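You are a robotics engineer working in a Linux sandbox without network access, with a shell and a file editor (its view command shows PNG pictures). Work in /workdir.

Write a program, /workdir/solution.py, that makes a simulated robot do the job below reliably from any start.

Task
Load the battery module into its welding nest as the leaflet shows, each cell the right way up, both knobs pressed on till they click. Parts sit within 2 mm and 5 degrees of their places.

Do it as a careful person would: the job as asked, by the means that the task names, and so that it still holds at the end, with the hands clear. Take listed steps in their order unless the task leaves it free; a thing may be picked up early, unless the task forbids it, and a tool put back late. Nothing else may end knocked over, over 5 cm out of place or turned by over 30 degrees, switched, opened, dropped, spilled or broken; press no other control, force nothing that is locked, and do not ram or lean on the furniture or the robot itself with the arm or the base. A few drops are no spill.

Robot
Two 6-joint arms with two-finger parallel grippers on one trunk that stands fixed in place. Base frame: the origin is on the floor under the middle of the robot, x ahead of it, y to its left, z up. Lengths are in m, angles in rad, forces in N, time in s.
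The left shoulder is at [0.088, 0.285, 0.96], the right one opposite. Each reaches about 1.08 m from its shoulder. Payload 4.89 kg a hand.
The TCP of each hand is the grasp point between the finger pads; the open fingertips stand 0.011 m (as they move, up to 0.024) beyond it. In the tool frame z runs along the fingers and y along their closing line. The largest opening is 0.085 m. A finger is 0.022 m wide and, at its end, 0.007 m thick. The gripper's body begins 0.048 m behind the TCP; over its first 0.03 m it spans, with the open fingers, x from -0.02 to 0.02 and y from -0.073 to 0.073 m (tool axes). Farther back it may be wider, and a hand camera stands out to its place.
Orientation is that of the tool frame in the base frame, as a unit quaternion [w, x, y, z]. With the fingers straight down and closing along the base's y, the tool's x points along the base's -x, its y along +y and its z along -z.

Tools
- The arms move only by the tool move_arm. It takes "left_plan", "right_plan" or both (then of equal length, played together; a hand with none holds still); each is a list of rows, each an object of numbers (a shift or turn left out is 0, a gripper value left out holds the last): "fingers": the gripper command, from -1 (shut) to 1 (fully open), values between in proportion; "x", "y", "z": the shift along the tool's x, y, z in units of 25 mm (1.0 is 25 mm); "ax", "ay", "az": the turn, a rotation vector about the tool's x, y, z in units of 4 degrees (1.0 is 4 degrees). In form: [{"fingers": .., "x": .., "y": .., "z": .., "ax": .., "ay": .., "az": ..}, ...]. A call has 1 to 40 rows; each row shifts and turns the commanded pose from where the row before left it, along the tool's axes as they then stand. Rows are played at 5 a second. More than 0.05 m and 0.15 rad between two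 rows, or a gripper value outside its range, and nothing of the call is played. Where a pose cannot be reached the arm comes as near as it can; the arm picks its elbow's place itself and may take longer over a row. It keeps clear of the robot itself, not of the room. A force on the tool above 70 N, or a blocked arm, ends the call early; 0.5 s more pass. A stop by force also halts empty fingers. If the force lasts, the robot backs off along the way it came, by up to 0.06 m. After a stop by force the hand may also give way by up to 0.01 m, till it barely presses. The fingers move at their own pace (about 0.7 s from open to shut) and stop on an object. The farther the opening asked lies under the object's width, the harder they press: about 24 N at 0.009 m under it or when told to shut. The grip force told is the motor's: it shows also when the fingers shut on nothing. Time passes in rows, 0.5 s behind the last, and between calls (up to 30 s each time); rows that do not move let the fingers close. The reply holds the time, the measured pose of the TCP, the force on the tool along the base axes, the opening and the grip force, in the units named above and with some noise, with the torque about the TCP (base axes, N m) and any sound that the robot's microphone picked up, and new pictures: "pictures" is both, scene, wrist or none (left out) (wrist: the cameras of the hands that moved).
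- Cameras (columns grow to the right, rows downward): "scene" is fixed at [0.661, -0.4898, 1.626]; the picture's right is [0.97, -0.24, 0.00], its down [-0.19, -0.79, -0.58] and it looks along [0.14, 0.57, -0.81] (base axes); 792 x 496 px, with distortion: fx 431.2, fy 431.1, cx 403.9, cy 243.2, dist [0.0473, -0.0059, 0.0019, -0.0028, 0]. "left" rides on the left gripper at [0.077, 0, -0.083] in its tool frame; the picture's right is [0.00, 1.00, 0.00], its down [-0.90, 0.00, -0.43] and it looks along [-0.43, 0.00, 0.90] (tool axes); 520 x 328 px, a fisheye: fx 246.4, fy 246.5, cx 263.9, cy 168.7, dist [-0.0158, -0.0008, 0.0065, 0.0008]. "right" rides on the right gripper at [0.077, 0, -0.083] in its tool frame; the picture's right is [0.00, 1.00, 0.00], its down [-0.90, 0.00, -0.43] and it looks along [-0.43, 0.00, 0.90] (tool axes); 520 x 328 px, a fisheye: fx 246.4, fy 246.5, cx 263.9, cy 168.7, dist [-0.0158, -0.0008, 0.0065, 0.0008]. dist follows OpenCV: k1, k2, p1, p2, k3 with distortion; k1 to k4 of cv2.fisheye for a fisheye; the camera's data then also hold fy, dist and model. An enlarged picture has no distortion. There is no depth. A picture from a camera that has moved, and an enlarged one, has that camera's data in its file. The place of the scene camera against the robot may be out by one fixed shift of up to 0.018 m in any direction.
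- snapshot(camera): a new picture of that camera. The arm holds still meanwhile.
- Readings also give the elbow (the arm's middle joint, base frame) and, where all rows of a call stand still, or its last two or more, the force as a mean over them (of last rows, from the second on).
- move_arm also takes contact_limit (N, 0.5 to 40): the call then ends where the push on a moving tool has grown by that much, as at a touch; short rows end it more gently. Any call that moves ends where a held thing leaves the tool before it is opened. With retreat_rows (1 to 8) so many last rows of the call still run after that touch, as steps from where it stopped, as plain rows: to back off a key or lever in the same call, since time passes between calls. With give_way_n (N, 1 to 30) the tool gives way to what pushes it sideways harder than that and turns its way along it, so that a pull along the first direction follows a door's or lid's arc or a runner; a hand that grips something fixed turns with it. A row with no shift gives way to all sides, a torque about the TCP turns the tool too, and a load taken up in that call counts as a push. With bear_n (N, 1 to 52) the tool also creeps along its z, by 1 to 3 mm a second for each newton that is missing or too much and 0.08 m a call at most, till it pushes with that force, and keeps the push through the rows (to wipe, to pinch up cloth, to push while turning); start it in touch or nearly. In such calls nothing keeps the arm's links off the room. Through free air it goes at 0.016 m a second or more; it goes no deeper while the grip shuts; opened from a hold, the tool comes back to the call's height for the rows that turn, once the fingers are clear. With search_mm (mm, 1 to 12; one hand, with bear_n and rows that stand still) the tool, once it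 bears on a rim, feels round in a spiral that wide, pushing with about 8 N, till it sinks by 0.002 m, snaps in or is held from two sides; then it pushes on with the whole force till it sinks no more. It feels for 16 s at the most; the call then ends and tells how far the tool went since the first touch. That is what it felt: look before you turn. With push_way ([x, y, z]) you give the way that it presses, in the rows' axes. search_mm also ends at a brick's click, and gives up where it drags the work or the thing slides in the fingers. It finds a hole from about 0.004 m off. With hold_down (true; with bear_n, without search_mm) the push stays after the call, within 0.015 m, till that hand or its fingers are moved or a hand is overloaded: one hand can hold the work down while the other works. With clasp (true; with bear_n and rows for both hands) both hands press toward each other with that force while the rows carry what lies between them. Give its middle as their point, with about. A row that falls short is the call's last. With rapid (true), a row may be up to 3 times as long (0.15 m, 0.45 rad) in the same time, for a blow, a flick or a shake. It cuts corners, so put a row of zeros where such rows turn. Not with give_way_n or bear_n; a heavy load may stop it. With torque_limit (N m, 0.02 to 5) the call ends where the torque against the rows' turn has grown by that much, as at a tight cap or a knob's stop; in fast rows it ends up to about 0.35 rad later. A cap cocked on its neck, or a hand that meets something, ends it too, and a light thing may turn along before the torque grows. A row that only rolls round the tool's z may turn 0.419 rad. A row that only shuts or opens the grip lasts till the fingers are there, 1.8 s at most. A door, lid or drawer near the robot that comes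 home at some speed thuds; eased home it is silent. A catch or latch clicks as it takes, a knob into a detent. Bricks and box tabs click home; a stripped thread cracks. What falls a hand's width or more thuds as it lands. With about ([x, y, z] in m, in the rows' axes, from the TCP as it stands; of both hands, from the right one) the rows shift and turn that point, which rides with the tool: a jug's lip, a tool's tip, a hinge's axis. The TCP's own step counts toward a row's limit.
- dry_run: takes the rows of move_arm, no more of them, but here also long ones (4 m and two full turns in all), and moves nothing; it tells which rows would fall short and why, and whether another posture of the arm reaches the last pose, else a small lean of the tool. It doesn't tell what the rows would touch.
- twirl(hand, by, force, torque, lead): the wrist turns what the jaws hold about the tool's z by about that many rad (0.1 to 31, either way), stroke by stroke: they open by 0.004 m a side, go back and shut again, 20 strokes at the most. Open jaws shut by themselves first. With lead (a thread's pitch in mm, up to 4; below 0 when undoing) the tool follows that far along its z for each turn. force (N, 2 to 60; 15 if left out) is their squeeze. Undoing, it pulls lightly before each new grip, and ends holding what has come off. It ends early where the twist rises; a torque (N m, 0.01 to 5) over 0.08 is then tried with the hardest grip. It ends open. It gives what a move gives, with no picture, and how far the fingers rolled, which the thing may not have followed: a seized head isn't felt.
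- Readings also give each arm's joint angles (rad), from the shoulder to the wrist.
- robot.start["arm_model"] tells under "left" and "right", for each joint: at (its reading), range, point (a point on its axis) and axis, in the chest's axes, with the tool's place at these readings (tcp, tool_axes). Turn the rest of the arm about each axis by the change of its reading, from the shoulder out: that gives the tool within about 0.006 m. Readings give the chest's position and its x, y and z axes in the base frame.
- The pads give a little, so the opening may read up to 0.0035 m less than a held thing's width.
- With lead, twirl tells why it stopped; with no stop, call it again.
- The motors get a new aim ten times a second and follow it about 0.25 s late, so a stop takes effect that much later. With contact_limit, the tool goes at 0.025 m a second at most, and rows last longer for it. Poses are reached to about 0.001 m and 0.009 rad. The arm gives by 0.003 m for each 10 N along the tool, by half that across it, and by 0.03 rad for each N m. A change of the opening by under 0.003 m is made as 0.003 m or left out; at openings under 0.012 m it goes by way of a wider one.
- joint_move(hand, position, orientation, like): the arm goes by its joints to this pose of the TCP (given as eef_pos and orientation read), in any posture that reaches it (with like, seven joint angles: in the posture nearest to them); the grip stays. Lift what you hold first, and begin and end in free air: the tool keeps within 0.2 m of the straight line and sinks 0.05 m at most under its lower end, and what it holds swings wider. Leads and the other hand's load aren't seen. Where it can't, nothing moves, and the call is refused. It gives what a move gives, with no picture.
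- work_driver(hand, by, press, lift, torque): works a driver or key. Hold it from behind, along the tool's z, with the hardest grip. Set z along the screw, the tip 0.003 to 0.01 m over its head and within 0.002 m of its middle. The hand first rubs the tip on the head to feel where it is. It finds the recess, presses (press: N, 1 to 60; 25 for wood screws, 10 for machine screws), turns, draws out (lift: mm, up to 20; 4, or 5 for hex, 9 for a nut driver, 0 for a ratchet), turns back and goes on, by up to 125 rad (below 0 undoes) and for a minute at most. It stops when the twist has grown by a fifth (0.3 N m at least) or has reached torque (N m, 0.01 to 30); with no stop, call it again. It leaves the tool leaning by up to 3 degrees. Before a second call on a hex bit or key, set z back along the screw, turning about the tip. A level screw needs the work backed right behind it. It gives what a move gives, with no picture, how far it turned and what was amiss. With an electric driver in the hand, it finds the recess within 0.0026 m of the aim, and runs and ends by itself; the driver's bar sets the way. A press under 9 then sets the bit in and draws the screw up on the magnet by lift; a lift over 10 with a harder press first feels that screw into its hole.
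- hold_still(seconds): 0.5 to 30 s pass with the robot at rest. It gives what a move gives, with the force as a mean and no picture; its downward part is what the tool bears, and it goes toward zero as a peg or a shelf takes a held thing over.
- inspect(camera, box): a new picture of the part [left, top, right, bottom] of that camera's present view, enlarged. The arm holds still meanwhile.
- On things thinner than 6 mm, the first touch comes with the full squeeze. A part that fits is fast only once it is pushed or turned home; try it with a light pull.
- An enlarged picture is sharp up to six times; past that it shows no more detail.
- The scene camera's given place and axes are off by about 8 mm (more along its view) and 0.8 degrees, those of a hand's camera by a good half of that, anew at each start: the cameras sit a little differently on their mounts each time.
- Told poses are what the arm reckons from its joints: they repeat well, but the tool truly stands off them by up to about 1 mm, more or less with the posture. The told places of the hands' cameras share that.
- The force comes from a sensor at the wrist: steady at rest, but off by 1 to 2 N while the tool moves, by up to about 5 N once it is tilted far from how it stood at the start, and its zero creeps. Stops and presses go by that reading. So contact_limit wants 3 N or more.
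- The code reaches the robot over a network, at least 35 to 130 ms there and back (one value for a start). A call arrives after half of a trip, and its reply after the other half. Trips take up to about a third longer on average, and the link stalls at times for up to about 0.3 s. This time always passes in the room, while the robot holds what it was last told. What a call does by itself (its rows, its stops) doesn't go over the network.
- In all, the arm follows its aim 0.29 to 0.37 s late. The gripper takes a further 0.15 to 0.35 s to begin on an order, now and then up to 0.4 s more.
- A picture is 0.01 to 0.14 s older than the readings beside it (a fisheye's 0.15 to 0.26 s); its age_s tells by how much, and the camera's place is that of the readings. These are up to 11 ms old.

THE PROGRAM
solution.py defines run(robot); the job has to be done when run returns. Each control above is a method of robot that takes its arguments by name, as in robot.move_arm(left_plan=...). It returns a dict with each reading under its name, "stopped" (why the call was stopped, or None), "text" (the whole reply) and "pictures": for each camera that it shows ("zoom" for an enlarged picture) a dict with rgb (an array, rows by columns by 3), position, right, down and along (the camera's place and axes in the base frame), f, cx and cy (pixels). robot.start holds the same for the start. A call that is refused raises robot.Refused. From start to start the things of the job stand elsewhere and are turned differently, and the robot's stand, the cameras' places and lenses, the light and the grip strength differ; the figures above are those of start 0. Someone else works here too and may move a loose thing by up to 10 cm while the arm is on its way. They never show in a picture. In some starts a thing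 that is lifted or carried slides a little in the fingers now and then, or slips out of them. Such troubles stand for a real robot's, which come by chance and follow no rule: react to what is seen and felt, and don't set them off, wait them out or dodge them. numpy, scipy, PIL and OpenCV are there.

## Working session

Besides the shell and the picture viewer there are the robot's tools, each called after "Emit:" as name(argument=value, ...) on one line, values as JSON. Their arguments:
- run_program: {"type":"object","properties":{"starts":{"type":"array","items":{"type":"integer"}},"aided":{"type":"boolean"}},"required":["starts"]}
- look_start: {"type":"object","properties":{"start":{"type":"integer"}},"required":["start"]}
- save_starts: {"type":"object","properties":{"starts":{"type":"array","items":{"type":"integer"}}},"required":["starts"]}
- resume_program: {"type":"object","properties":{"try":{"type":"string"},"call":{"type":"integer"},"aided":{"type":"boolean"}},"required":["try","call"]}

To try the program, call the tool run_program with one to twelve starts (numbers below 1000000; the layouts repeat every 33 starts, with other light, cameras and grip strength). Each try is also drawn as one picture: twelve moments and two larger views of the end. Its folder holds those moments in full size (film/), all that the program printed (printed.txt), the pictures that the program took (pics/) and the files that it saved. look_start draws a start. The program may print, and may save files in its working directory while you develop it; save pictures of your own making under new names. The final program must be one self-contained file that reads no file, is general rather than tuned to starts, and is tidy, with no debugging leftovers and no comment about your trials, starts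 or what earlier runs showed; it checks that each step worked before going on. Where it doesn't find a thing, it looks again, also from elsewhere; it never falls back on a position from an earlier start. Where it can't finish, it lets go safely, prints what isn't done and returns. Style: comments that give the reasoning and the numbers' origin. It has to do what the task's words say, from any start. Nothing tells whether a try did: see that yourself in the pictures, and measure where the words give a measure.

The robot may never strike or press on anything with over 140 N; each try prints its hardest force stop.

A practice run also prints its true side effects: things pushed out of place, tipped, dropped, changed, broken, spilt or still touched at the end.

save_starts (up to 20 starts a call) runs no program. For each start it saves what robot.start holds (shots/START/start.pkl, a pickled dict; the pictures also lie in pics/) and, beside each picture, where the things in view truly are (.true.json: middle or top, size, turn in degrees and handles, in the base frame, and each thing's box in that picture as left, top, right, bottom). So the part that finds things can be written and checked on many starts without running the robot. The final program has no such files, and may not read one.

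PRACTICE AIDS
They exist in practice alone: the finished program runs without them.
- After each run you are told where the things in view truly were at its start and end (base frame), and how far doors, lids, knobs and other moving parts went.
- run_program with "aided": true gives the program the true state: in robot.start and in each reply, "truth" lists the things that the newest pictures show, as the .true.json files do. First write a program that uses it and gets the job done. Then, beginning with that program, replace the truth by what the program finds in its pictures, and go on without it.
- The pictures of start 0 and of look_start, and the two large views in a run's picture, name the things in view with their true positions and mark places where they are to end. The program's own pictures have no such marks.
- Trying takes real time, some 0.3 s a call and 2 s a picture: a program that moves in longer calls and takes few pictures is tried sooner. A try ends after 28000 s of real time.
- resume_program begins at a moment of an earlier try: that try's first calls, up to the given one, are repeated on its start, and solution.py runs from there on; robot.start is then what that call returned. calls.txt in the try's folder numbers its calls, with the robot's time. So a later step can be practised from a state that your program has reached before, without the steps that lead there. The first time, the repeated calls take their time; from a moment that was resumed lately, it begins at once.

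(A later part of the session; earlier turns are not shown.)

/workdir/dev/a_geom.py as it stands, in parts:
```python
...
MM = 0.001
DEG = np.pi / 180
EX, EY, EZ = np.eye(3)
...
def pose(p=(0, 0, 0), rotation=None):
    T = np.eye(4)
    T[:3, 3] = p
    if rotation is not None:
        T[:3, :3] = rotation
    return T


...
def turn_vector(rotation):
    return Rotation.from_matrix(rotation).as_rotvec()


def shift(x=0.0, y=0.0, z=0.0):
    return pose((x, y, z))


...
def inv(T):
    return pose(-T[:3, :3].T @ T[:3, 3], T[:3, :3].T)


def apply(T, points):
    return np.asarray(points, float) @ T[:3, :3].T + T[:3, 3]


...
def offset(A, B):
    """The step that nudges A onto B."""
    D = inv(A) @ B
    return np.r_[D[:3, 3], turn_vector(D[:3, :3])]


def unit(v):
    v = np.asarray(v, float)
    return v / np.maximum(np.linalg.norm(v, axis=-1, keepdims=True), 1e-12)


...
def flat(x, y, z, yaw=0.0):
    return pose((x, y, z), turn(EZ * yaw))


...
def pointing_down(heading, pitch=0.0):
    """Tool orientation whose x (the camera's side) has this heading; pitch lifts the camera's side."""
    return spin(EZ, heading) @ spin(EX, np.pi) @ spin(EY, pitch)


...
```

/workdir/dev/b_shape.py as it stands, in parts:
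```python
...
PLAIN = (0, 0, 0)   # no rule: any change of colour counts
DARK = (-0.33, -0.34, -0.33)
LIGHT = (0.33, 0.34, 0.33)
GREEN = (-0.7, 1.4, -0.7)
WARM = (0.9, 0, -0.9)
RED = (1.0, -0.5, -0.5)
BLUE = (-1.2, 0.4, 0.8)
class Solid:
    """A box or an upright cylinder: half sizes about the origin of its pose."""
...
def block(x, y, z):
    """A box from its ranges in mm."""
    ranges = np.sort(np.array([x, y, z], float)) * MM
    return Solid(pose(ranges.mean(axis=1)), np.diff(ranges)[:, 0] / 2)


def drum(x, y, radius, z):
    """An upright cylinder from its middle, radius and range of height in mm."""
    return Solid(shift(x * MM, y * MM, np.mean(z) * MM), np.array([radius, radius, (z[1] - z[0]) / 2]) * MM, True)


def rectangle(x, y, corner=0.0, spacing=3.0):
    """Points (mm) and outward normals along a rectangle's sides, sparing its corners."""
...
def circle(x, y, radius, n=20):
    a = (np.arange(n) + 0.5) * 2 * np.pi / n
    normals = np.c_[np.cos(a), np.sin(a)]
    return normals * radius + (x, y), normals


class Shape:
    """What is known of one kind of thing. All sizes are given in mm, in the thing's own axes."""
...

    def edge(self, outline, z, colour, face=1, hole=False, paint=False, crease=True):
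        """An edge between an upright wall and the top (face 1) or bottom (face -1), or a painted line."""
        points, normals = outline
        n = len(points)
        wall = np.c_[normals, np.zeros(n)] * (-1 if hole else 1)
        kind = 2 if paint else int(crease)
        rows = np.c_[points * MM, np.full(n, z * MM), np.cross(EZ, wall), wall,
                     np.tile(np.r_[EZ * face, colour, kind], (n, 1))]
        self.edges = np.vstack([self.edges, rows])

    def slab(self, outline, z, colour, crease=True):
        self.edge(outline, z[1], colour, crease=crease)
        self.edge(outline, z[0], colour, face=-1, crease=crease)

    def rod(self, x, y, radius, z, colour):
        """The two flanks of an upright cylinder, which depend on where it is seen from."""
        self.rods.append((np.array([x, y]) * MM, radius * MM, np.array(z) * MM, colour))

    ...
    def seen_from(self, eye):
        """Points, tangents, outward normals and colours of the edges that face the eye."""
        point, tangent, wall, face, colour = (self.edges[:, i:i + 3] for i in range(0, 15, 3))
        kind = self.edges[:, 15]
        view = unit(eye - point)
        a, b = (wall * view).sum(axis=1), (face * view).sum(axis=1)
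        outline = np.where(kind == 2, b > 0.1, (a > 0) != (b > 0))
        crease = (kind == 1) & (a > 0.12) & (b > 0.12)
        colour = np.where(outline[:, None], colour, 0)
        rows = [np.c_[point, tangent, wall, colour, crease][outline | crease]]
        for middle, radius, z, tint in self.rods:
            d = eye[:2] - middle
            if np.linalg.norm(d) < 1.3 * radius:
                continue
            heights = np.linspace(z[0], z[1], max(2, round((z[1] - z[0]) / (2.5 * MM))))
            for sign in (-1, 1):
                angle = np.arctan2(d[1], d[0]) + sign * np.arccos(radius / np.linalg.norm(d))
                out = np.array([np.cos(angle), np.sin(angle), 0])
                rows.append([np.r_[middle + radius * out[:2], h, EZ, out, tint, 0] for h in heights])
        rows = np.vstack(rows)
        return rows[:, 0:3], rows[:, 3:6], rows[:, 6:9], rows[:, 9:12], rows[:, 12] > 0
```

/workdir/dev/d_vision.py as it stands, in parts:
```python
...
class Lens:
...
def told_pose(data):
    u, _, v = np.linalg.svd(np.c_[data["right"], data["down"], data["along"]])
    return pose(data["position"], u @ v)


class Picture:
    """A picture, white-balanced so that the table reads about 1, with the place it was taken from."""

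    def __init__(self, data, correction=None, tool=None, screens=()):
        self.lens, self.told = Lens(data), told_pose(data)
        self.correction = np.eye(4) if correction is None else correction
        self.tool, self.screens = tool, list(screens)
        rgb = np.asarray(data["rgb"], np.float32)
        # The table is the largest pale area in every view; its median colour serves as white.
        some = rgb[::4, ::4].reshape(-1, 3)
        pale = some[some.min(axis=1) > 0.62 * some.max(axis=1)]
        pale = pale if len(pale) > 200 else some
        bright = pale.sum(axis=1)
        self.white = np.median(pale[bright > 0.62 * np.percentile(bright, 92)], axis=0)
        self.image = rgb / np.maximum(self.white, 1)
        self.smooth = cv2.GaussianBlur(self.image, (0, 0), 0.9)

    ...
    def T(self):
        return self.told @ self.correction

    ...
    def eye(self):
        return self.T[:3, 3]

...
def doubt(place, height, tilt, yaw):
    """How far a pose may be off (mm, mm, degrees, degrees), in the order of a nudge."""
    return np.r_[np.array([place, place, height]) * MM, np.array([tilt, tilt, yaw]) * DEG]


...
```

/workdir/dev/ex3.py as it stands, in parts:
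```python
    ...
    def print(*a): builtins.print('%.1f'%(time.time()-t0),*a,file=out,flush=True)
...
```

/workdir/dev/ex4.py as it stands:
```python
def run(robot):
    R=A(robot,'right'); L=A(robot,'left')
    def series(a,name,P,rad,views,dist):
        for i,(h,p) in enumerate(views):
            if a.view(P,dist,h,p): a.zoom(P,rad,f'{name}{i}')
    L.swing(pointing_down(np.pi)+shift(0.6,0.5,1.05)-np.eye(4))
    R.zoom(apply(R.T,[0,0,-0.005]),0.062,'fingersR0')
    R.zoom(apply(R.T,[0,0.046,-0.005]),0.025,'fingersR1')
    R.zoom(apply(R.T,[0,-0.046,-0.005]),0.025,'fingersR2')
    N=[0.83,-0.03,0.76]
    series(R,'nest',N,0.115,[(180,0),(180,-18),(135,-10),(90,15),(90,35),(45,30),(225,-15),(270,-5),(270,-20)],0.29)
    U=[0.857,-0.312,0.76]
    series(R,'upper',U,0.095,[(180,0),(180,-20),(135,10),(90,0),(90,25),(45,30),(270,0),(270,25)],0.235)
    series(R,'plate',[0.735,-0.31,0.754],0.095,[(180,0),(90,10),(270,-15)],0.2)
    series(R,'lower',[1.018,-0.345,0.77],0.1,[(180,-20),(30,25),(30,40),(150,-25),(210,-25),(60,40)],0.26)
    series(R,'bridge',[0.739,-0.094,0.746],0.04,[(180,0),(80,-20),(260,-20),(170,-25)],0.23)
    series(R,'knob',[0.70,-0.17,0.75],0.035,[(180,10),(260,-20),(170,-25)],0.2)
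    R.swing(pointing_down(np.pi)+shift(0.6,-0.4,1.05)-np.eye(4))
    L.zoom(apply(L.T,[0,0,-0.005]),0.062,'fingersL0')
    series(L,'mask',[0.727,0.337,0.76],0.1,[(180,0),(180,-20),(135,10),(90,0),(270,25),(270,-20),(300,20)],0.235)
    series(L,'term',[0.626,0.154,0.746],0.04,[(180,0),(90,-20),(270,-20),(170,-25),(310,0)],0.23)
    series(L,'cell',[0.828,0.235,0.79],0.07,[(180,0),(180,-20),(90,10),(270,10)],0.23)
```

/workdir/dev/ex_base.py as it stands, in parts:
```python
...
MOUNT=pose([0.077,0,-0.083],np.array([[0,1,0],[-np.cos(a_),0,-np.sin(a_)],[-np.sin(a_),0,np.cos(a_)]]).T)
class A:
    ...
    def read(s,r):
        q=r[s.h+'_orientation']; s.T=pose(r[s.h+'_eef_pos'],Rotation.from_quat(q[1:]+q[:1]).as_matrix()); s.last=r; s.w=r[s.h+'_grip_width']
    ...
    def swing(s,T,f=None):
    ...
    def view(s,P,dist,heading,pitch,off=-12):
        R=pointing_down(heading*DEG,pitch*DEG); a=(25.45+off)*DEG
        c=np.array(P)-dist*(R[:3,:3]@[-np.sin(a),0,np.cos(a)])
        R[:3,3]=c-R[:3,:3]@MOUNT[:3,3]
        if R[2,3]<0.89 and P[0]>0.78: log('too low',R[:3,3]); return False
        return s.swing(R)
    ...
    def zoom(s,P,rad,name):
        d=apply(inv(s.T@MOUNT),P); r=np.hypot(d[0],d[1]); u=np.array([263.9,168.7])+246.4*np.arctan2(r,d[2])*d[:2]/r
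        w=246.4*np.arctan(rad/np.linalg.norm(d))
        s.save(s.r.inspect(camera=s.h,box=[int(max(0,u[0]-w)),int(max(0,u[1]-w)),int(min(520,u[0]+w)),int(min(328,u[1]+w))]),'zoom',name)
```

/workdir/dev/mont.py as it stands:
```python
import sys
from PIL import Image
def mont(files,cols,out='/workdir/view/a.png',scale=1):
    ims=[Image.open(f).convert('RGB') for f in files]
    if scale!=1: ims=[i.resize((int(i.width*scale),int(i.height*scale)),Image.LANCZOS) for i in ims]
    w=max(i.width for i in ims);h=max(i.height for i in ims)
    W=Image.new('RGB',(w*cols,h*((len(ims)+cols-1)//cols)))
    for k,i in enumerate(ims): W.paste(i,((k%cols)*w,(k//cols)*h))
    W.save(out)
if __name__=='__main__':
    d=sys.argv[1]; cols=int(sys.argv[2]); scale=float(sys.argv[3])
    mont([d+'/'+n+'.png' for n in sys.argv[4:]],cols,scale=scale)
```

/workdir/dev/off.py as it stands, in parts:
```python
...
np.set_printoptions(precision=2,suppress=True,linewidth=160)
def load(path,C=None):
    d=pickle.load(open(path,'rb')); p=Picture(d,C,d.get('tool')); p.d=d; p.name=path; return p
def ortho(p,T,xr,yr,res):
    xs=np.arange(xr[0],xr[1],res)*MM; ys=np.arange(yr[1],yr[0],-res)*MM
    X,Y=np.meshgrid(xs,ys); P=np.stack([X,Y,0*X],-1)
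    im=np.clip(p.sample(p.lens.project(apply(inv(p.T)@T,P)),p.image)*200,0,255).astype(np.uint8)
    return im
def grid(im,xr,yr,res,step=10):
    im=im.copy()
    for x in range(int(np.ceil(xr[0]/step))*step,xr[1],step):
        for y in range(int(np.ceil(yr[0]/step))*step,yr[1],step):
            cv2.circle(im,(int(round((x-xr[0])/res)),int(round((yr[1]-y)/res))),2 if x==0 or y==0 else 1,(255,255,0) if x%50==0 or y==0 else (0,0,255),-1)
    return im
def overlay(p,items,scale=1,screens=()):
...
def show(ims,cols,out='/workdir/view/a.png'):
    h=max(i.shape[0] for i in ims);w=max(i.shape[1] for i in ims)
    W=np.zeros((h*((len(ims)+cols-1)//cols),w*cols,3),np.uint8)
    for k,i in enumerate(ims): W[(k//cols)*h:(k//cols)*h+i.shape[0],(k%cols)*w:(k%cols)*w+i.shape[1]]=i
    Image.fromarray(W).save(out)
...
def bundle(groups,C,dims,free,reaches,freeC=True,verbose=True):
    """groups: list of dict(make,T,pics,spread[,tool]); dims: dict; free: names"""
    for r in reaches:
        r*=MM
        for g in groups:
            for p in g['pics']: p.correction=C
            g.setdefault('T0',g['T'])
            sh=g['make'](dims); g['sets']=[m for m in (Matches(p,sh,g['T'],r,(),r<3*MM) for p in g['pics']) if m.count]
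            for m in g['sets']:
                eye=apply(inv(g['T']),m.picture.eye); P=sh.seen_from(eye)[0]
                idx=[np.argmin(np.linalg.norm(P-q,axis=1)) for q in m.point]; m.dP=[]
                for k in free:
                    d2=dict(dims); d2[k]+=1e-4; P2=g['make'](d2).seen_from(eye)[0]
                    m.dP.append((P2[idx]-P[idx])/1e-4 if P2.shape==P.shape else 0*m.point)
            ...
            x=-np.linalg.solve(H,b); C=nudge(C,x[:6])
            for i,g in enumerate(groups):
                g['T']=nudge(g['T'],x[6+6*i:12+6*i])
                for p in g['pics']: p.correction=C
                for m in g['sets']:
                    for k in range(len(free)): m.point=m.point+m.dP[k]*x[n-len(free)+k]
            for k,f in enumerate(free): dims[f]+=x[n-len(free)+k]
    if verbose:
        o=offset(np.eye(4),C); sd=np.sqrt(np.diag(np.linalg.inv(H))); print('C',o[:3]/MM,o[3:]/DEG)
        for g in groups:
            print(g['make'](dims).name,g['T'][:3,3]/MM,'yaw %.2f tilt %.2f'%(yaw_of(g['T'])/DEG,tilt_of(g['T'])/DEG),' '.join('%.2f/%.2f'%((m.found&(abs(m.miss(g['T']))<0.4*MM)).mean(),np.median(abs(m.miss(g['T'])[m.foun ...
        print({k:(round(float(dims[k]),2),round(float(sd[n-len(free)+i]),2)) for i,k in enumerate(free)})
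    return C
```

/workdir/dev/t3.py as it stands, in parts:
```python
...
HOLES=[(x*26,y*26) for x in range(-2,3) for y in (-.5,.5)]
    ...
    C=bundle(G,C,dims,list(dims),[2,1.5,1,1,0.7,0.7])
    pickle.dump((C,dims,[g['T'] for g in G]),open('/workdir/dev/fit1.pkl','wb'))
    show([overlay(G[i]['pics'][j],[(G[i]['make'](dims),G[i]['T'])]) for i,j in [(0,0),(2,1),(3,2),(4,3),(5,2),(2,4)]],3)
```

View /workdir/view/a.png

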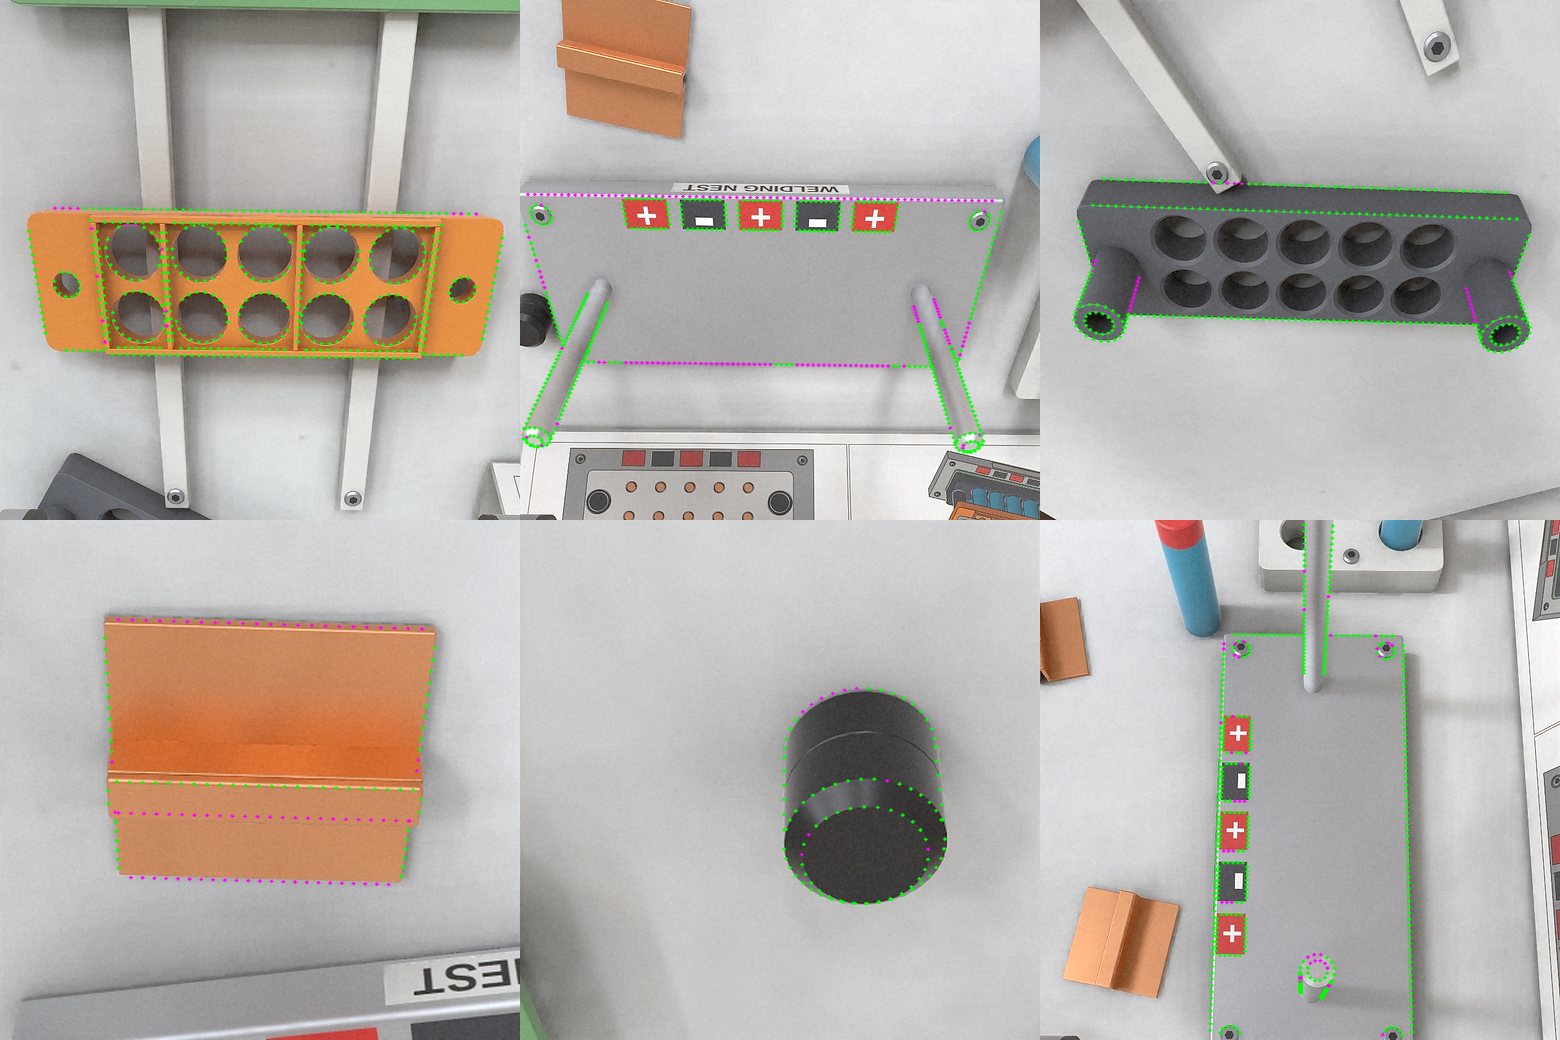

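```bash
cd /workdir && cat > dev/t4.py <<'EOF'
__name__='x'
exec(open('/workdir/dev/t3.py').read())
C,dims,Ts=pickle.load(open('/workdir/dev/fit1.pkl','rb'))
def mask(d):
    s=Shape('mask'); s.slab(rectangle((-92,92),(-28,28),6),(15,20),PLAIN)
    for x,y in HOLES: s.edge(circle(x,y,d['mr'],12),20,LIGHT,hole=True,paint=True)
    for x in (-1,1): s.edge(circle(x*80,0,d['mp'],14),20,PLAIN,hole=True,paint=True)
    return s
def term(d):
    s=Shape('term'); s.slab(rectangle((-d['tx'],d['tx']),(-24,24),1,2),(0,1.2),WARM,crease=False)
    s.edge(rectangle((d['t0'],d['t1']),(-d['ty'],d['ty']),.2,2),d['th'],PLAIN)
    return s
def cell(d):
    s=Shape('cell'); s.rod(0,0,d['cr'],(22,58),BLUE); s.rod(0,0,d['cr2'],(61,69),RED); s.edge(circle(0,0,d['cr2'],40),d['ch'],RED); s.edge(circle(0,0,d['cb'],20),70,RED,hole=True,paint=True)
    return s
dims.update(mr=3.7,mp=5.3,tx=11.,t0=9.8,t1=11.,ty=14.,th=13.,cr=10.5,cr2=10.5,ch=69.5,cb=4.5)
CL=np.eye(4)
PL=lambda n:[load(f,CL) for f in sorted(glob.glob(D+n+'?.pkl'))]
G=[dict(make=mask,T=flat(0.727,0.337,0.74,-123*DEG),pics=PL('mask'),spread=doubt(1,.5,.1,.5)),
   dict(make=term,T=flat(0.626,0.154,0.74,-176*DEG),pics=PL('term'),spread=doubt(1,.5,.1,.5)),
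   dict(make=cell,T=flat(0.828,0.235,0.74,0),pics=PL('cell'),spread=doubt(1,.5,.1,.1)),
   dict(make=cell,T=flat(0.828,0.287,0.74,0),pics=PL('cell'),spread=doubt(1,.5,.1,.1))]
CL=bundle(G,CL,dims,[],[12,10,8,6,4,3,3,2.5],verbose=False)
CL=bundle(G,CL,dims,'mr mp tx t0 t1 ty th cr cr2 ch cb'.split(),[2,1.5,1,1,0.7,0.7])
pickle.dump(CL,open('/workdir/dev/C_left1.pkl','wb'))
f=load(D+'fingersR1.pkl',C); f2=load(D+'fingersR2.pkl',C); f.image=f.image**0.6; f2.image=f2.image**0.6; w=f.d['w']; print(w)
# plane y=w/2: picture x = tool z, picture y = tool x ; plane x=11: picture x = tool z, picture y = tool y - w/2
A=f.tool@pose((0,w/2,0),np.c_[EZ,EX,EY]); B=f.tool@pose((0.011,w/2,0),np.c_[EZ,EY,-EX])
A2=f.tool@pose((0,-w/2,0),np.c_[EZ,EX,EY]); B2=f.tool@pose((0.011,-w/2,0),np.c_[EZ,-EY,EX])
g=lambda f,A,yr:grid(ortho(f,A,(-32,20),yr,0.1),(-32,20),yr,0.1,5)
show([overlay(G[0]['pics'][1],[(mask(dims),G[0]['T'])])[100:420],overlay(G[1]['pics'][3],[(term(dims),G[1]['T'])])[100:420],overlay(G[2]['pics'][1],[(cell(dims),G[2]['T'])])[100:420],g(f,A,(-16,16)),g(f,B,(-10,22)),g(f2,A2,(-16,16))],3)
for n in ['fingersR0','nest0','nest4','nest7','fingersL0','mask3','mask4']:
    p=load(D+n+'.pkl'); M=inv(p.tool)@p.told; print(n,M[:3,3]*1e3,turn_vector(M[:3,:3])/DEG)
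EOF
python3 dev/t4.py
```

```text
C [  0.49   0.13 -13.31] [ 0.32 -0.15  0.21]
mask [726.93 337.32 739.23] yaw -123.17 tilt 0.01 0.85/0.19 0.88/0.11 0.84/0.14 0.89/0.09 0.83/0.20 0.71/0.11 0.88/0.08
term [625.9  154.07 740.34] yaw -175.81 tilt 0.00 0.86/0.32 0.75/0.12 0.69/0.28 1.00/0.05 0.70/0.12
cell [828.28 235.67 739.81] yaw -0.00 tilt 0.01 0.86/0.03 0.93/0.06 0.66/0.11 0.66/0.07
cell [828.17 287.53 739.72] yaw 0.00 tilt 0.00 0.89/0.04 0.95/0.06 0.67/0.18 0.88/0.08
{'mr': (4.01, 0.05), 'mp': (5.38, 0.13), 'tx': (11.31, 0.08), 't0': (10.82, 0.18), 't1': (10.79, 0.16), 'ty': (13.77, 0.21), 'th': (12.66, 0.27), 'cr': (10.49, 0.1), 'cr2': (10.45, 0.06), 'ch': (69.41, 0.3), 'cb': (4.57, 0.08)}
0.0851
fingersR0 [ 76.4   -0.33 -83.4 ] [-20.   -20.14  88.32]
nest0 [ 76.1   -0.43 -83.4 ] [-20.01 -20.14  88.33]
nest4 [ 77.06   0.75 -83.64] [-20.06 -19.95  88.3 ]
nest7 [ 77.09  -0.53 -83.38] [-19.86 -19.95  88.36]
fingersL0 [ 75.36   0.49 -80.75] [-20.09 -20.09  88.39]
mask3 [ 76.69   0.26 -81.01] [-20.04 -19.97  88.25]
mask4 [ 75.46  -0.55 -81.5 ] [-19.89 -20.06  88.32]
```

View /workdir/view/a.png

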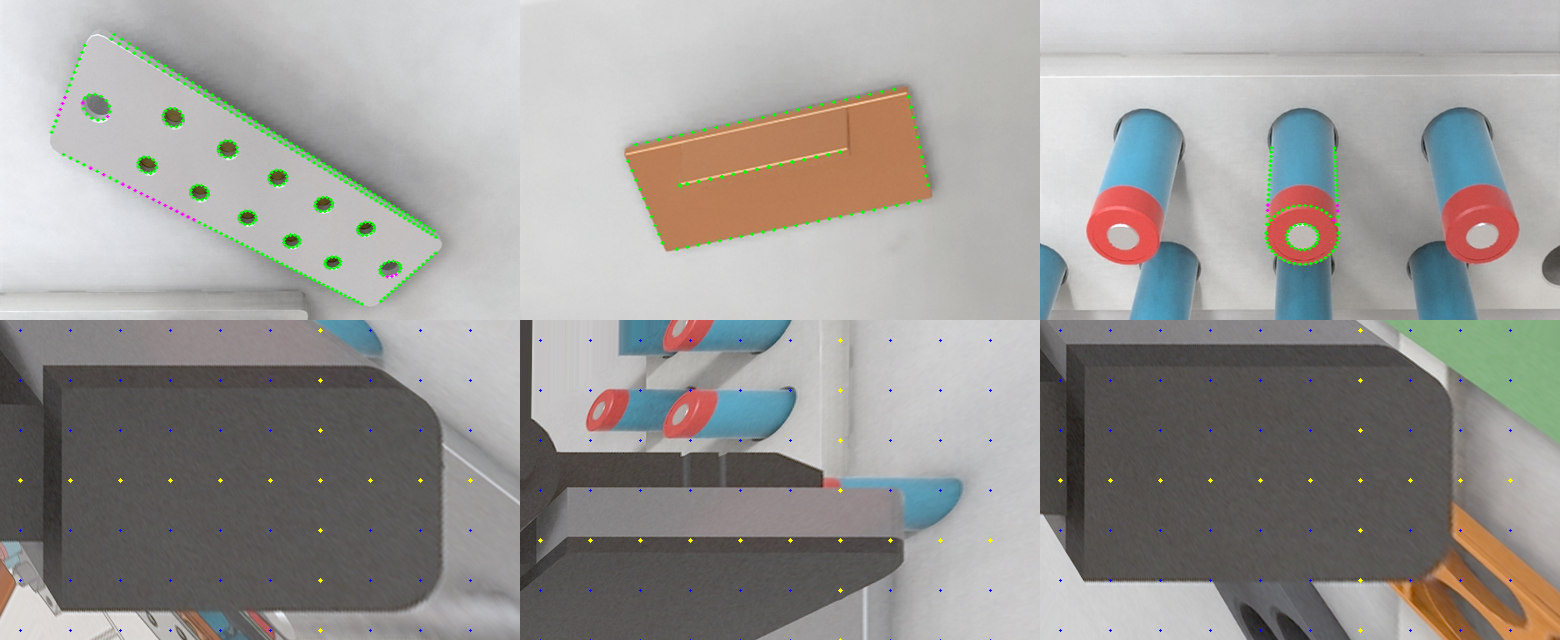

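```bash
cd /workdir && cat > dev/t5.py <<'EOF'
exec(open('/workdir/dev/off.py').read())
import os
D='/workdir/runs/008_start1/'
for h in ['right','left']:
    fs=sorted(glob.glob(D+'*.pkl'),key=os.path.getmtime)
    ps=[d for d in (pickle.load(open(f,'rb')) for f in fs) if d['hand']==h]
    A=np.vstack([np.c_[d['tool'][:3,:3],np.eye(3)] for d in ps]); b=np.concatenate([d['position']-d['tool'][:3,3] for d in ps])
    for cols in (3,6):
        x=np.linalg.lstsq(A[:,:cols],b,rcond=None)[0]; r=(b-A[:,:cols]@x).reshape(-1,3)*1e3; print(h,x*1e3,r.std(0))
    print(r[:12].T)
for s in range(8):
    d=pickle.load(open(f'/workdir/shots/{s}/start.pkl','rb'))
    for h in ['right','left']:
        q=d[h+'_orientation']; T=pose(d[h+'_eef_pos'],Rotation.from_quat(q[1:]+q[:1]).as_matrix()); M=inv(T)@told_pose(d['pictures'][h]); print(s,h,M[:3,3]*1e3,turn_vector(M[:3,:3])/DEG,d['pictures'][h]['f'],end=' | ')
    print()
EOF
python3 dev/t5.py; grep -h "rides\|camera" runs/002_start1/*.txt | head -3
```

```text
right [ 76.57  -0.1  -83.36] [0.3  0.26 0.18]
right [ 76.92   0.05 -82.92   0.61  -0.36   0.5 ] [0.19 0.18 0.12]
[[-0.09 -0.09 -0.09  0.21  0.12 -0.08  0.32  0.09 -0.14 -0.2  -0.03  0.17]
 [-0.03 -0.03 -0.03 -0.13 -0.23  0.11 -0.14  0.06 -0.19  0.08  0.15  0.28]
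 [-0.02 -0.02 -0.02 -0.02  0.01  0.08  0.09  0.17  0.02  0.02 -0.06  0.06]]
left [ 75.71   0.16 -81.  ] [0.27 0.23 0.18]
left [ 75.94  -0.07 -80.91   0.42   0.7    0.11] [0.14 0.17 0.16]
[[ 0.16 -0.04  0.15  0.08 -0.09  0.07  0.24 -0.04  0.04  0.07 -0.07 -0.08]
 [-0.14  0.12 -0.1   0.4   0.05 -0.02 -0.16  0.08  0.22 -0.03  0.02 -0.19]
 [-0.27  0.13 -0.    0.06 -0.01  0.22  0.25 -0.09  0.03 -0.08 -0.29  0.09]]
0 right [ 77.9    0.27 -83.8 ] [-19.91 -20.06  88.41] 246.4 | 0 left [ 77.   -1.  -83.2] [-19.88 -20.01  88.44] 246.4 | 
1 right [ 76.4   -0.43 -83.4 ] [-20.   -20.14  88.32] 246.4 | 1 left [ 75.36   0.7  -81.15] [-20.02 -20.12  88.28] 246.4 | 
2 right [ 77.63   0.04 -83.26] [-20.01 -20.02  88.37] 246.4 | 2 left [ 78.    -0.76 -82.8 ] [-19.91 -20.1   88.35] 246.4 | 
3 right [ 76.57   0.05 -83.15] [-19.96 -20.07  88.4 ] 246.4 | 3 left [ 76.9   0.8 -83.2] [-19.99 -20.04  88.4 ] 246.4 | 
4 right [ 77.67  -0.6  -83.04] [-20.03 -19.99  88.4 ] 246.4 | 4 left [ 76.74  -0.51 -82.95] [-20.   -19.94  88.48] 246.4 | 
5 right [ 76.6    0.77 -83.5 ] [-20.01 -20.06  88.48] 246.4 | 5 left [ 77.9   0.3 -83.4] [-20.02 -20.    88.42] 246.4 | 
6 right [ 77.4  -0.1 -83.5] [-20.   -20.14  88.44] 246.4 | 6 left [ 76.4  -0.8 -82.2] [-19.99 -20.07  88.42] 246.4 | 
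7 right [ 76.64   0.91 -83.25] [-20.   -19.96  88.31] 246.4 | 7 left [ 77.8  -0.2 -82.9] [-20.1  -20.    88.34] 246.4 | grep: runs/002_start1/*.txt: No such file or directory
```

```bash
cd /workdir && python3 - <<'EOF'
import re
s=open('dev/d_vision.py').read()
old=s[s.index('class Picture:'):s.index('        rgb = np.asarray(data["rgb"]')]
new='''class Picture:
    """A picture, white-balanced so that the table reads about 1, with the place it was taken from."""

    def __init__(self, data, tool, mount, screens=()):
        self.lens, self.tool, self.mount, self.screens = Lens(data), tool, mount, list(screens)
'''
s=s.replace(old,new).replace('return self.told @ self.correction','return self.tool @ self.mount')
open('dev/d_vision.py','w').write(s)
s=open('dev/off.py').read()
s=s.replace("d=pickle.load(open(path,'rb')); p=Picture(d,C,d.get('tool')); p.d=d; p.name=path; return p",
"d=pickle.load(open(path,'rb')); tool=pose(d['tool'][:3,3],told_pose(d)[:3,:3]@MOUNT[:3,:3].T); p=Picture(d,tool,MOUNT if C is None else C); p.d=d; p.name=path; return p")
s=s.replace("def load(","a_=25.45*DEG\nMOUNT=pose([0.077,0,-0.083],np.array([[0,1,0],[-np.cos(a_),0,-np.sin(a_)],[-np.sin(a_),0,np.cos(a_)]]).T)\ndef load(").replace('p.correction=C','p.mount=C').replace("o=offset(np.eye(4),C)","o=offset(MOUNT,C)")
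open('dev/off.py','w').write(s)
EOF
cat > dev/t6.py <<'EOF'
__name__='x'
exec(open('/workdir/dev/t3.py').read())
C,dims,Ts=pickle.load(open('/workdir/dev/fit1.pkl','rb')); C=MOUNT@C
P=lambda n:[load(f,C) for f in sorted(glob.glob(D+n+'?.pkl'))]
def line(a,b,n,normal): return np.linspace(a,b,n),np.tile(normal,(n,1)).astype(float)
def fingers(d):
    s=Shape('fingers')
    for sg in (-1,1):
        s.edge(line((-24,-d['fx']),(4,-d['fx']),16,(0,-1)),sg*d['fw'],DARK,face=-sg,crease=False)
        s.edge(line((d['ft'],-5),(d['ft'],4),10,(1,0)),sg*d['fw'],DARK,face=-sg,crease=False)
        s.edge(line((-24,d['fx']),(4,d['fx']),16,(0,1)),sg*(d['fw']+d['fp']),DARK,face=-sg,paint=True)
    return s
dims.update(fx=11.,ft=11.5,fw=42.6,fp=1.3)
G=[dict(make=m,T=T,pics=P(n),spread=doubt(5,1,.1,2)) for m,T,n in zip([upper,plate,nest,lower],Ts,['upper','plate','nest','lower'])]
C=bundle(G,C,dims,[],[2,1.5,1,1,0.7,0.7])
F=P('fingersR'); FT=pose(rotation=np.c_[EZ,EX,EY])
g=[dict(make=fingers,T=F[0].tool@FT,pics=F,spread=doubt(5,5,2,2))]
bundle(g,C,dims,[],[2.5,2,1.5],freeC=False,verbose=False)
bundle(g,C,dims,['fx','fp'],[1,1,.7,.7],freeC=False)
o=offset(F[0].tool,g[0]['T']@inv(FT)); print('fingers in tool',o[:3]/MM,o[3:]/DEG)
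# nest alone
g2=[dict(G[2])]; bundle(g2,C,dims,[],[1,.7,.7])
CL=MOUNT@shift(z=0.002)@pickle.load(open('/workdir/dev/C_left1.pkl','rb'))
def mask(d):
    s=Shape('mask'); s.slab(rectangle((-92,92),(-28,28),6),(15,20),PLAIN)
    for x,y in HOLES: s.edge(circle(x,y,4,12),20,LIGHT,hole=True,paint=True)
    for x in (-1,1): s.edge(circle(x*80,0,5.3,14),20,PLAIN,hole=True,paint=True)
    return s
def cell(d):
    s=Shape('cell'); s.rod(0,0,10.5,(22,58),BLUE); s.rod(0,0,10.5,(61,69),RED); s.edge(circle(0,0,10.5,40),69.4,RED); s.edge(circle(0,0,4.55,20),70,RED,hole=True,paint=True)
    return s
GL=[dict(make=mask,T=flat(0.727,0.337,0.74,-123*DEG),pics=P('mask'),spread=doubt(3,3,.1,2)),dict(make=cell,T=flat(0.828,0.235,0.74,0),pics=P('cell'),spread=doubt(3,3,.1,.1))]
CL=bundle(GL,CL,dims,[],[4,3,2,1.5,1,1,.7,.7])
FL=[load(D+'fingersL0.pkl',CL)]; g3=[dict(make=fingers,T=FL[0].tool@FT,pics=FL,spread=doubt(5,5,2,2))]
bundle(g3,CL,dims,[],[3,2.5,2,1.5,1,1,.7,.7],freeC=False); o=offset(FL[0].tool,g3[0]['T']@inv(FT)); print('fingers in tool',o[:3]/MM,o[3:]/DEG)
show([overlay(F[0],[(fingers(dims),g[0]['T'])])[130:440],overlay(F[1],[(fingers(dims),g[0]['T'])])[60:370],overlay(FL[0],[(fingers(dims),g3[0]['T'])])[100:410]],3)
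EOF
python3 dev/t6.py
```

```text
C [-0.34  1.51  5.56] [ 0.01  0.12 -0.63]
upper [ 857.43 -311.57  750.02] yaw -89.96 tilt 0.02 0.90/0.07 0.97/0.09 0.83/0.06 0.82/0.13 0.88/0.13
plate [ 734.98 -310.12  749.62] yaw -90.07 tilt 0.01 0.97/0.09 0.96/0.05 0.99/0.04
nest [835.01 -40.12 755.25] yaw -90.05 tilt 0.07 0.89/0.07 0.66/0.17 0.92/0.10 0.90/0.14 0.91/0.09 0.83/0.10 0.82/0.16 0.50/0.39 0.84/0.14
lower [1017.85 -344.62  739.93] yaw 58.66 tilt 0.08 0.68/0.11 0.73/0.06 0.74/0.12 0.73/0.13
{}
C [-0.34  1.51  5.56] [ 0.01  0.12 -0.63]
fingers [ 540.68 -146.71 1098.14] yaw 19.84 tilt 89.96 1.00/0.04 0.98/0.01 0.98/0.03
{'fx': (11.04, 1.12), 'fp': (1.51, 1.59)}
fingers in tool [ 0.12 -0.01 -0.64] [-0.02  0.04  0.07]
C [-0.07  1.61  5.86] [ 0.04  0.03 -0.47]
nest [835.01 -40.12 755.16] yaw -90.23 tilt 0.03 0.89/0.05 0.65/0.14 0.90/0.10 0.89/0.14 0.92/0.10 0.84/0.12 0.85/0.13 0.55/0.38 0.83/0.11
{}
C [  0.47   0.26 -11.07] [ 0.32 -0.14  0.15]
mask [726.43 336.65 739.06] yaw -123.14 tilt 0.00 0.86/0.14 0.85/0.13 0.89/0.08 0.89/0.06 0.87/0.10 0.72/0.16 0.89/0.09
cell [827.9  235.   739.39] yaw 0.00 tilt 0.00 0.86/0.14 0.93/0.07 0.66/0.04 0.66/0.05
{}
C [  0.47   0.26 -11.07] [ 0.32 -0.14  0.15]
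fingers [ 599.83  500.26 1050.79] yaw -112.14 tilt 90.14 0.99/0.04
{}
fingers in tool [-0.13  0.06 -0.69] [ 0.03  0.11 -0.06]
```

View /workdir/view/a.png

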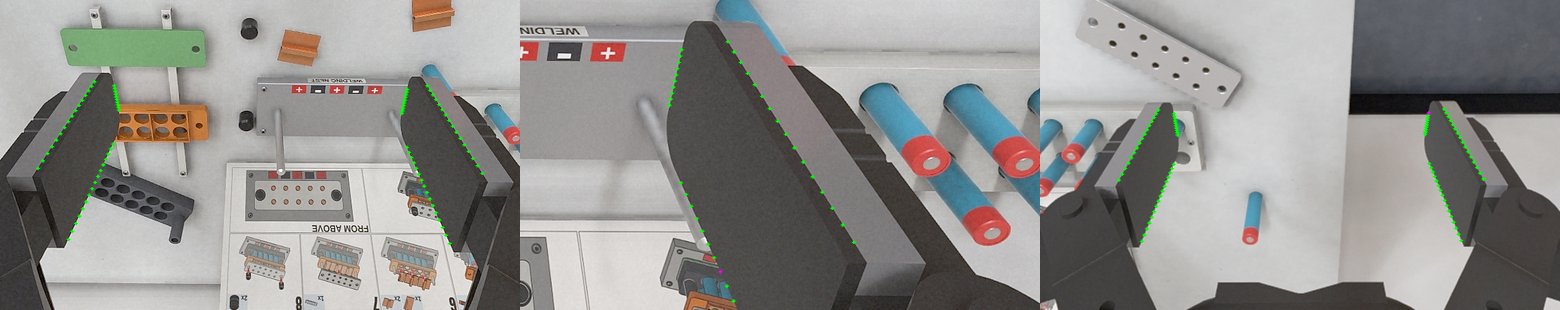

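```bash
cd /workdir
cat > dev/c_parts.py <<'EOF'


# ----------------------------------------------------------------------------------------------
# The things of the job. Sizes (mm) were measured in calibrated close-up pictures. A part's origin
# is the middle of its underside; x runs along the module toward its right end, as the leaflet
# draws it with the marks in front, and z is up as the part is to be built in.
# ----------------------------------------------------------------------------------------------

COLUMNS = (-52, -26, 0, 26, 52)
POCKETS = [(x, y) for x in COLUMNS for y in (13, -13)]
POSTS = (-80, 80)
OUTLINE = rectangle((-92, 92), (-28, 28), corner=6)   # shared by the four long parts
NEST_THICKNESS, POST_HEIGHT, CELL_LENGTH, KNOB_HEIGHT = 15 * MM, 107 * MM, 70 * MM, 22.5 * MM


def make_nest():
    s = Shape("nest")   # its origin is on top of the base plate
    s.solids = [block((-109, 109), (-47.5, 47.5), (-15, 0))]
    s.edge(rectangle((-109, 109), (-47.5, 47.5), 4, 8), 0, PLAIN)
    for x in COLUMNS:
        s.edge(rectangle((x - 10, x + 10), (-46, -32), 1, 2.2), 0, PLAIN, paint=True)
    for x in POSTS:
        s.solids.append(drum(x, 0, 5, (0, 106)))
        s.rod(x, 0, 5, (12, 103), PLAIN)
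        s.edge(circle(x, 0, 5, 16), 104.5, PLAIN, crease=False)
        for y in (-38, 38):
            s.edge(circle(x * 1.25, y, 4.6, 10), 0.3, PLAIN, paint=True)
    return s


def make_plate():
    s = Shape("insulating plate")
    s.solids = [block((-92, 92), (-28, 28), (0, 4))]
    s.slab(OUTLINE, (0, 4), GREEN, crease=False)
    for x in POSTS:
        s.edge(circle(x, 0, 5.25, 20), 4, GREEN, hole=True, crease=False)
    return s


def make_lower_frame():
    s = Shape("lower cell frame")
    s.solids = [block((-92, 92), (-28, 28), (0, 20))]
    s.slab(OUTLINE, (0, 20), DARK)
    for x, y in POCKETS:
        s.edge(circle(x, y, 12.2, 14), 20, PLAIN, hole=True)
    for x in POSTS:
        s.solids.append(drum(x, 0, 9.5, (0, 58)))
        s.rod(x, 0, 9.5, (24, 56), DARK)
        s.edge(circle(x, 0, 9.5), 58, DARK)
        s.edge(circle(x, 0, 5.4, 14), 58, PLAIN, hole=True)
    return s


def make_upper_frame():
    s = Shape("upper cell frame")
    s.solids = [block((-92, 92), (-28, 28), (0, 12))]
    s.slab(OUTLINE, (0, 12), WARM)
    s.edge(rectangle((-66, 66), (-28, 28), 1), 16, WARM, crease=False)
    for x, y in POCKETS:
        s.edge(circle(x, y, 10.8, 16), 12, WARM, hole=True, crease=False)
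    for x in POSTS:
        s.edge(circle(x, 0, 5.2, 14), 12, WARM, hole=True)
    # Walls 4 mm high part the top into two wide bays for the bridges and a narrow one at the right end.
    s.solids += [block((-66, 66), (25 * side, 28 * side), (11, 16)) for side in (-1, 1)]
    s.solids += [block((x - 1, x + 1), (-28, 28), (11, 16)) for x in (-65, -13, 39, 65)]
    return s


def make_mask():
    s = Shape("welding mask")   # a 5 mm plate on ten nozzles
    s.solids = [block((-92, 92), (-28, 28), (15, 20)), block((-59, 59), (-20, 20), (0, 15))]
    s.slab(rectangle((-92, 92), (-28, 28), 6, 5), (15, 20), PLAIN)
    for x, y in POCKETS:
        s.edge(circle(x, y, 4, 12), 20, LIGHT, hole=True, paint=True)
    for x in POSTS:
        s.edge(circle(x, 0, 5.3, 14), 20, PLAIN, hole=True, paint=True)
    return s


def make_bridge():
    s = Shape("bridge bus bar")
    s.solids = [block((-24, 24), (-24, 24), (0, 1.4)), block((-3.5, 3.5), (-24, 24), (0, 12))]
    s.slab(rectangle((-24.1, 24.1), (-24.1, 24.1), 1, 2), (0, 1.4), WARM, crease=False)
    s.edge(rectangle((-3.5, 3.5), (-24, 24), 0.5, 2), 11.8, WARM, faint=True)
    return s


def make_terminal():
    s = Shape("terminal bus bar")
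    s.solids = [block((-11, 11), (-24, 24), (0, 1.4)), block((9.8, 11.2), (-14, 14), (0, 13))]
    s.slab(rectangle((-11.2, 11.2), (-24.1, 24.1), 1, 2), (0, 1.4), WARM, crease=False)
    s.edge(rectangle((9.9, 11.2), (-14, 14), 0.2, 2), 12.8, WARM, faint=True)
    return s


def make_cell():
    s = Shape("battery cell")   # z points to the red end
    s.solids = [drum(0, 0, 10.5, (0, 69.6))]
    s.rod(0, 0, 10.5, (1, 57), BLUE)
    s.rod(0, 0, 10.5, (61, 69), RED)
    s.edge(circle(0, 0, 10.5, 48), 69.4, RED, crease=False)
    s.edge(circle(0, 0, 4.55, 20), 70, RED, hole=True, paint=True)
    s.edge(circle(0, 0, 10.5, 48), 0.3, BLUE, face=-1, crease=False)
    return s


def make_knob():
    s = Shape("knob")   # its bore opens downward
    s.solids = [drum(0, 0, 11, (0, 20)), drum(0, 0, 8.5, (20, 22.5))]
    s.rod(0, 0, 10.9, (1, 19), DARK)
    s.edge(circle(0, 0, 10.9, 48), 0.3, DARK, face=-1, crease=False)
    s.edge(circle(0, 0, 10.9, 48), 19.9, DARK, crease=False)
    s.edge(circle(0, 0, 8.5, 30), 22.5, DARK, crease=False)
    return s


NEST, PLATE, LOWER, UPPER, MASK = make_nest(), make_plate(), make_lower_frame(), make_upper_frame(), make_mask()
BRIDGE, TERMINAL, CELL, KNOB = make_bridge(), make_terminal(), make_cell(), make_knob()


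# The gripper, in the tool's axes.

def fingertip(opening):
    """How far the fingertips stand beyond the TCP: they ride on 57 mm links (found by touching the table)."""
    return np.sqrt((57 * MM) ** 2 - (opening / 2 - 5.5 * MM) ** 2) - 32.7 * MM


def strut(a, b, width, thickness):
    """A link from a to b (y, z in mm), this wide along x."""
    a, b = np.r_[0, a] * MM, np.r_[0, b] * MM
    z = unit(b - a)
    return Solid(pose((a + b) / 2, np.c_[EX, np.cross(z, EX), z]),
                 (width / 2 * MM, thickness / 2 * MM, np.linalg.norm(b - a) / 2 + 6 * MM))


def finger_solids(opening):
    y, tip = opening / 2 / MM, fingertip(opening) / MM
    solids = []
    for side in (-1, 1):
        pad = (side * y, side * (y + 7))
        solids += [block((-11, 11), pad, (tip - 38, tip - 3)), block((-8, 8), pad, (tip - 3, tip)),
                   block((-7.5, 7.5), (side * (y + 7), side * (y + 13)), (tip - 42, tip - 5))]
    return solids


def linkage_solids(opening):
    y, tip = opening / 2 / MM, fingertip(opening) / MM
    solids = []
    for side in (-1, 1):
        solids += [strut((side * (y + 7), tip - 48), (side * (y + 25), tip - 53), 28, 20),
                   strut((side * (y + 7), tip - 48), (side * 13, -81), 39, 13),
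                   strut((side * (y + 25), tip - 53), (side * (58 + y / 6), -82), 28, 16)]
    return solids


PALM = [block((-20, 20), (-42, 42), (-90, -48))]
HOUSINGS = [drum(0, 0, 43, (-200, -86)), block((-56, -25), (-20, 20), (-132, -88)),   # base, and the box on its back
            block((58, 104), (-18, 18), (-118, -76)), block((30, 90), (-12, 12), (-150, -100))]   # camera, bracket
PADS_AXES = pose(rotation=np.c_[EZ, EX, EY])


def make_pads(opening):
    """Edges of the two pads, in axes whose z is the closing line: far side, tip, and the rubber's front seam."""
    s = Shape("pads")
    y, tip = opening / 2 / MM, fingertip(opening) / MM
    line = lambda a, b, n, normal: (np.linspace(a, b, n), np.tile(normal, (n, 1)))
    for side in (-1, 1):
        s.edge(line((tip - 35, -11), (tip - 7, -11), 24, (0, -1)), side * y, DARK, face=-side, crease=False)
        s.edge(line((tip, -5), (tip, 4), 16, (1, 0)), side * y, DARK, face=-side, crease=False)
        s.edge(line((tip - 35, 11), (tip - 7, 11), 24, (0, 1)), side * (y + 1.5), DARK, face=-side, paint=True)
    return s
EOF
python3 - <<'EOF'
s=open('/workdir/dev/b_shape.py').read()
s=s.replace("hole=False, paint=False, crease=True):","hole=False, paint=False, crease=True, faint=False):")
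s=s.replace("kind = 2 if paint else int(crease)","kind = 3 if faint else 2 if paint else int(crease)")
s=s.replace("""        outline = np.where(kind == 2, b > 0.1, (a > 0) != (b > 0))
        crease = (kind == 1) & (a > 0.12) & (b > 0.12)
""","""        outline = np.where(kind == 2, b > 0.1, (a > 0) != (b > 0)) & (kind != 3)
        crease = (kind == 1) & (a > 0.12) & (b > 0.12) | (kind == 3) & (b > 0.12)
""")
open('/workdir/dev/b_shape.py','w').write(s)
EOF
cat > dev/ex5.py <<'EOF'
def run(robot):
    for h,ys in (('right',(-0.42,-0.14)),('left',(0.42,0.14))):
        a=A(robot,h); i=0
        for y in ys:
            for x,pitch in ((0.73,10),(1.0,-12)):
                a.view([x,y,0.74],0.43,180,pitch,-13)
                a.zoom([x,y,0.74],0.19,f'sv_{h}{i}')
                if i==0:
                    a.zoom(apply(a.T,[0,0,-0.005]),0.062,f'fing_{h}')
                i+=1
        a.swing(pointing_down(np.pi)+shift(0.52,0.45*np.sign(ys[0]),1.08)-np.eye(4))
EOF
cat dev/a_geom.py dev/ex_base.py dev/ex5.py > solution.py
```

```text
(no output)
```

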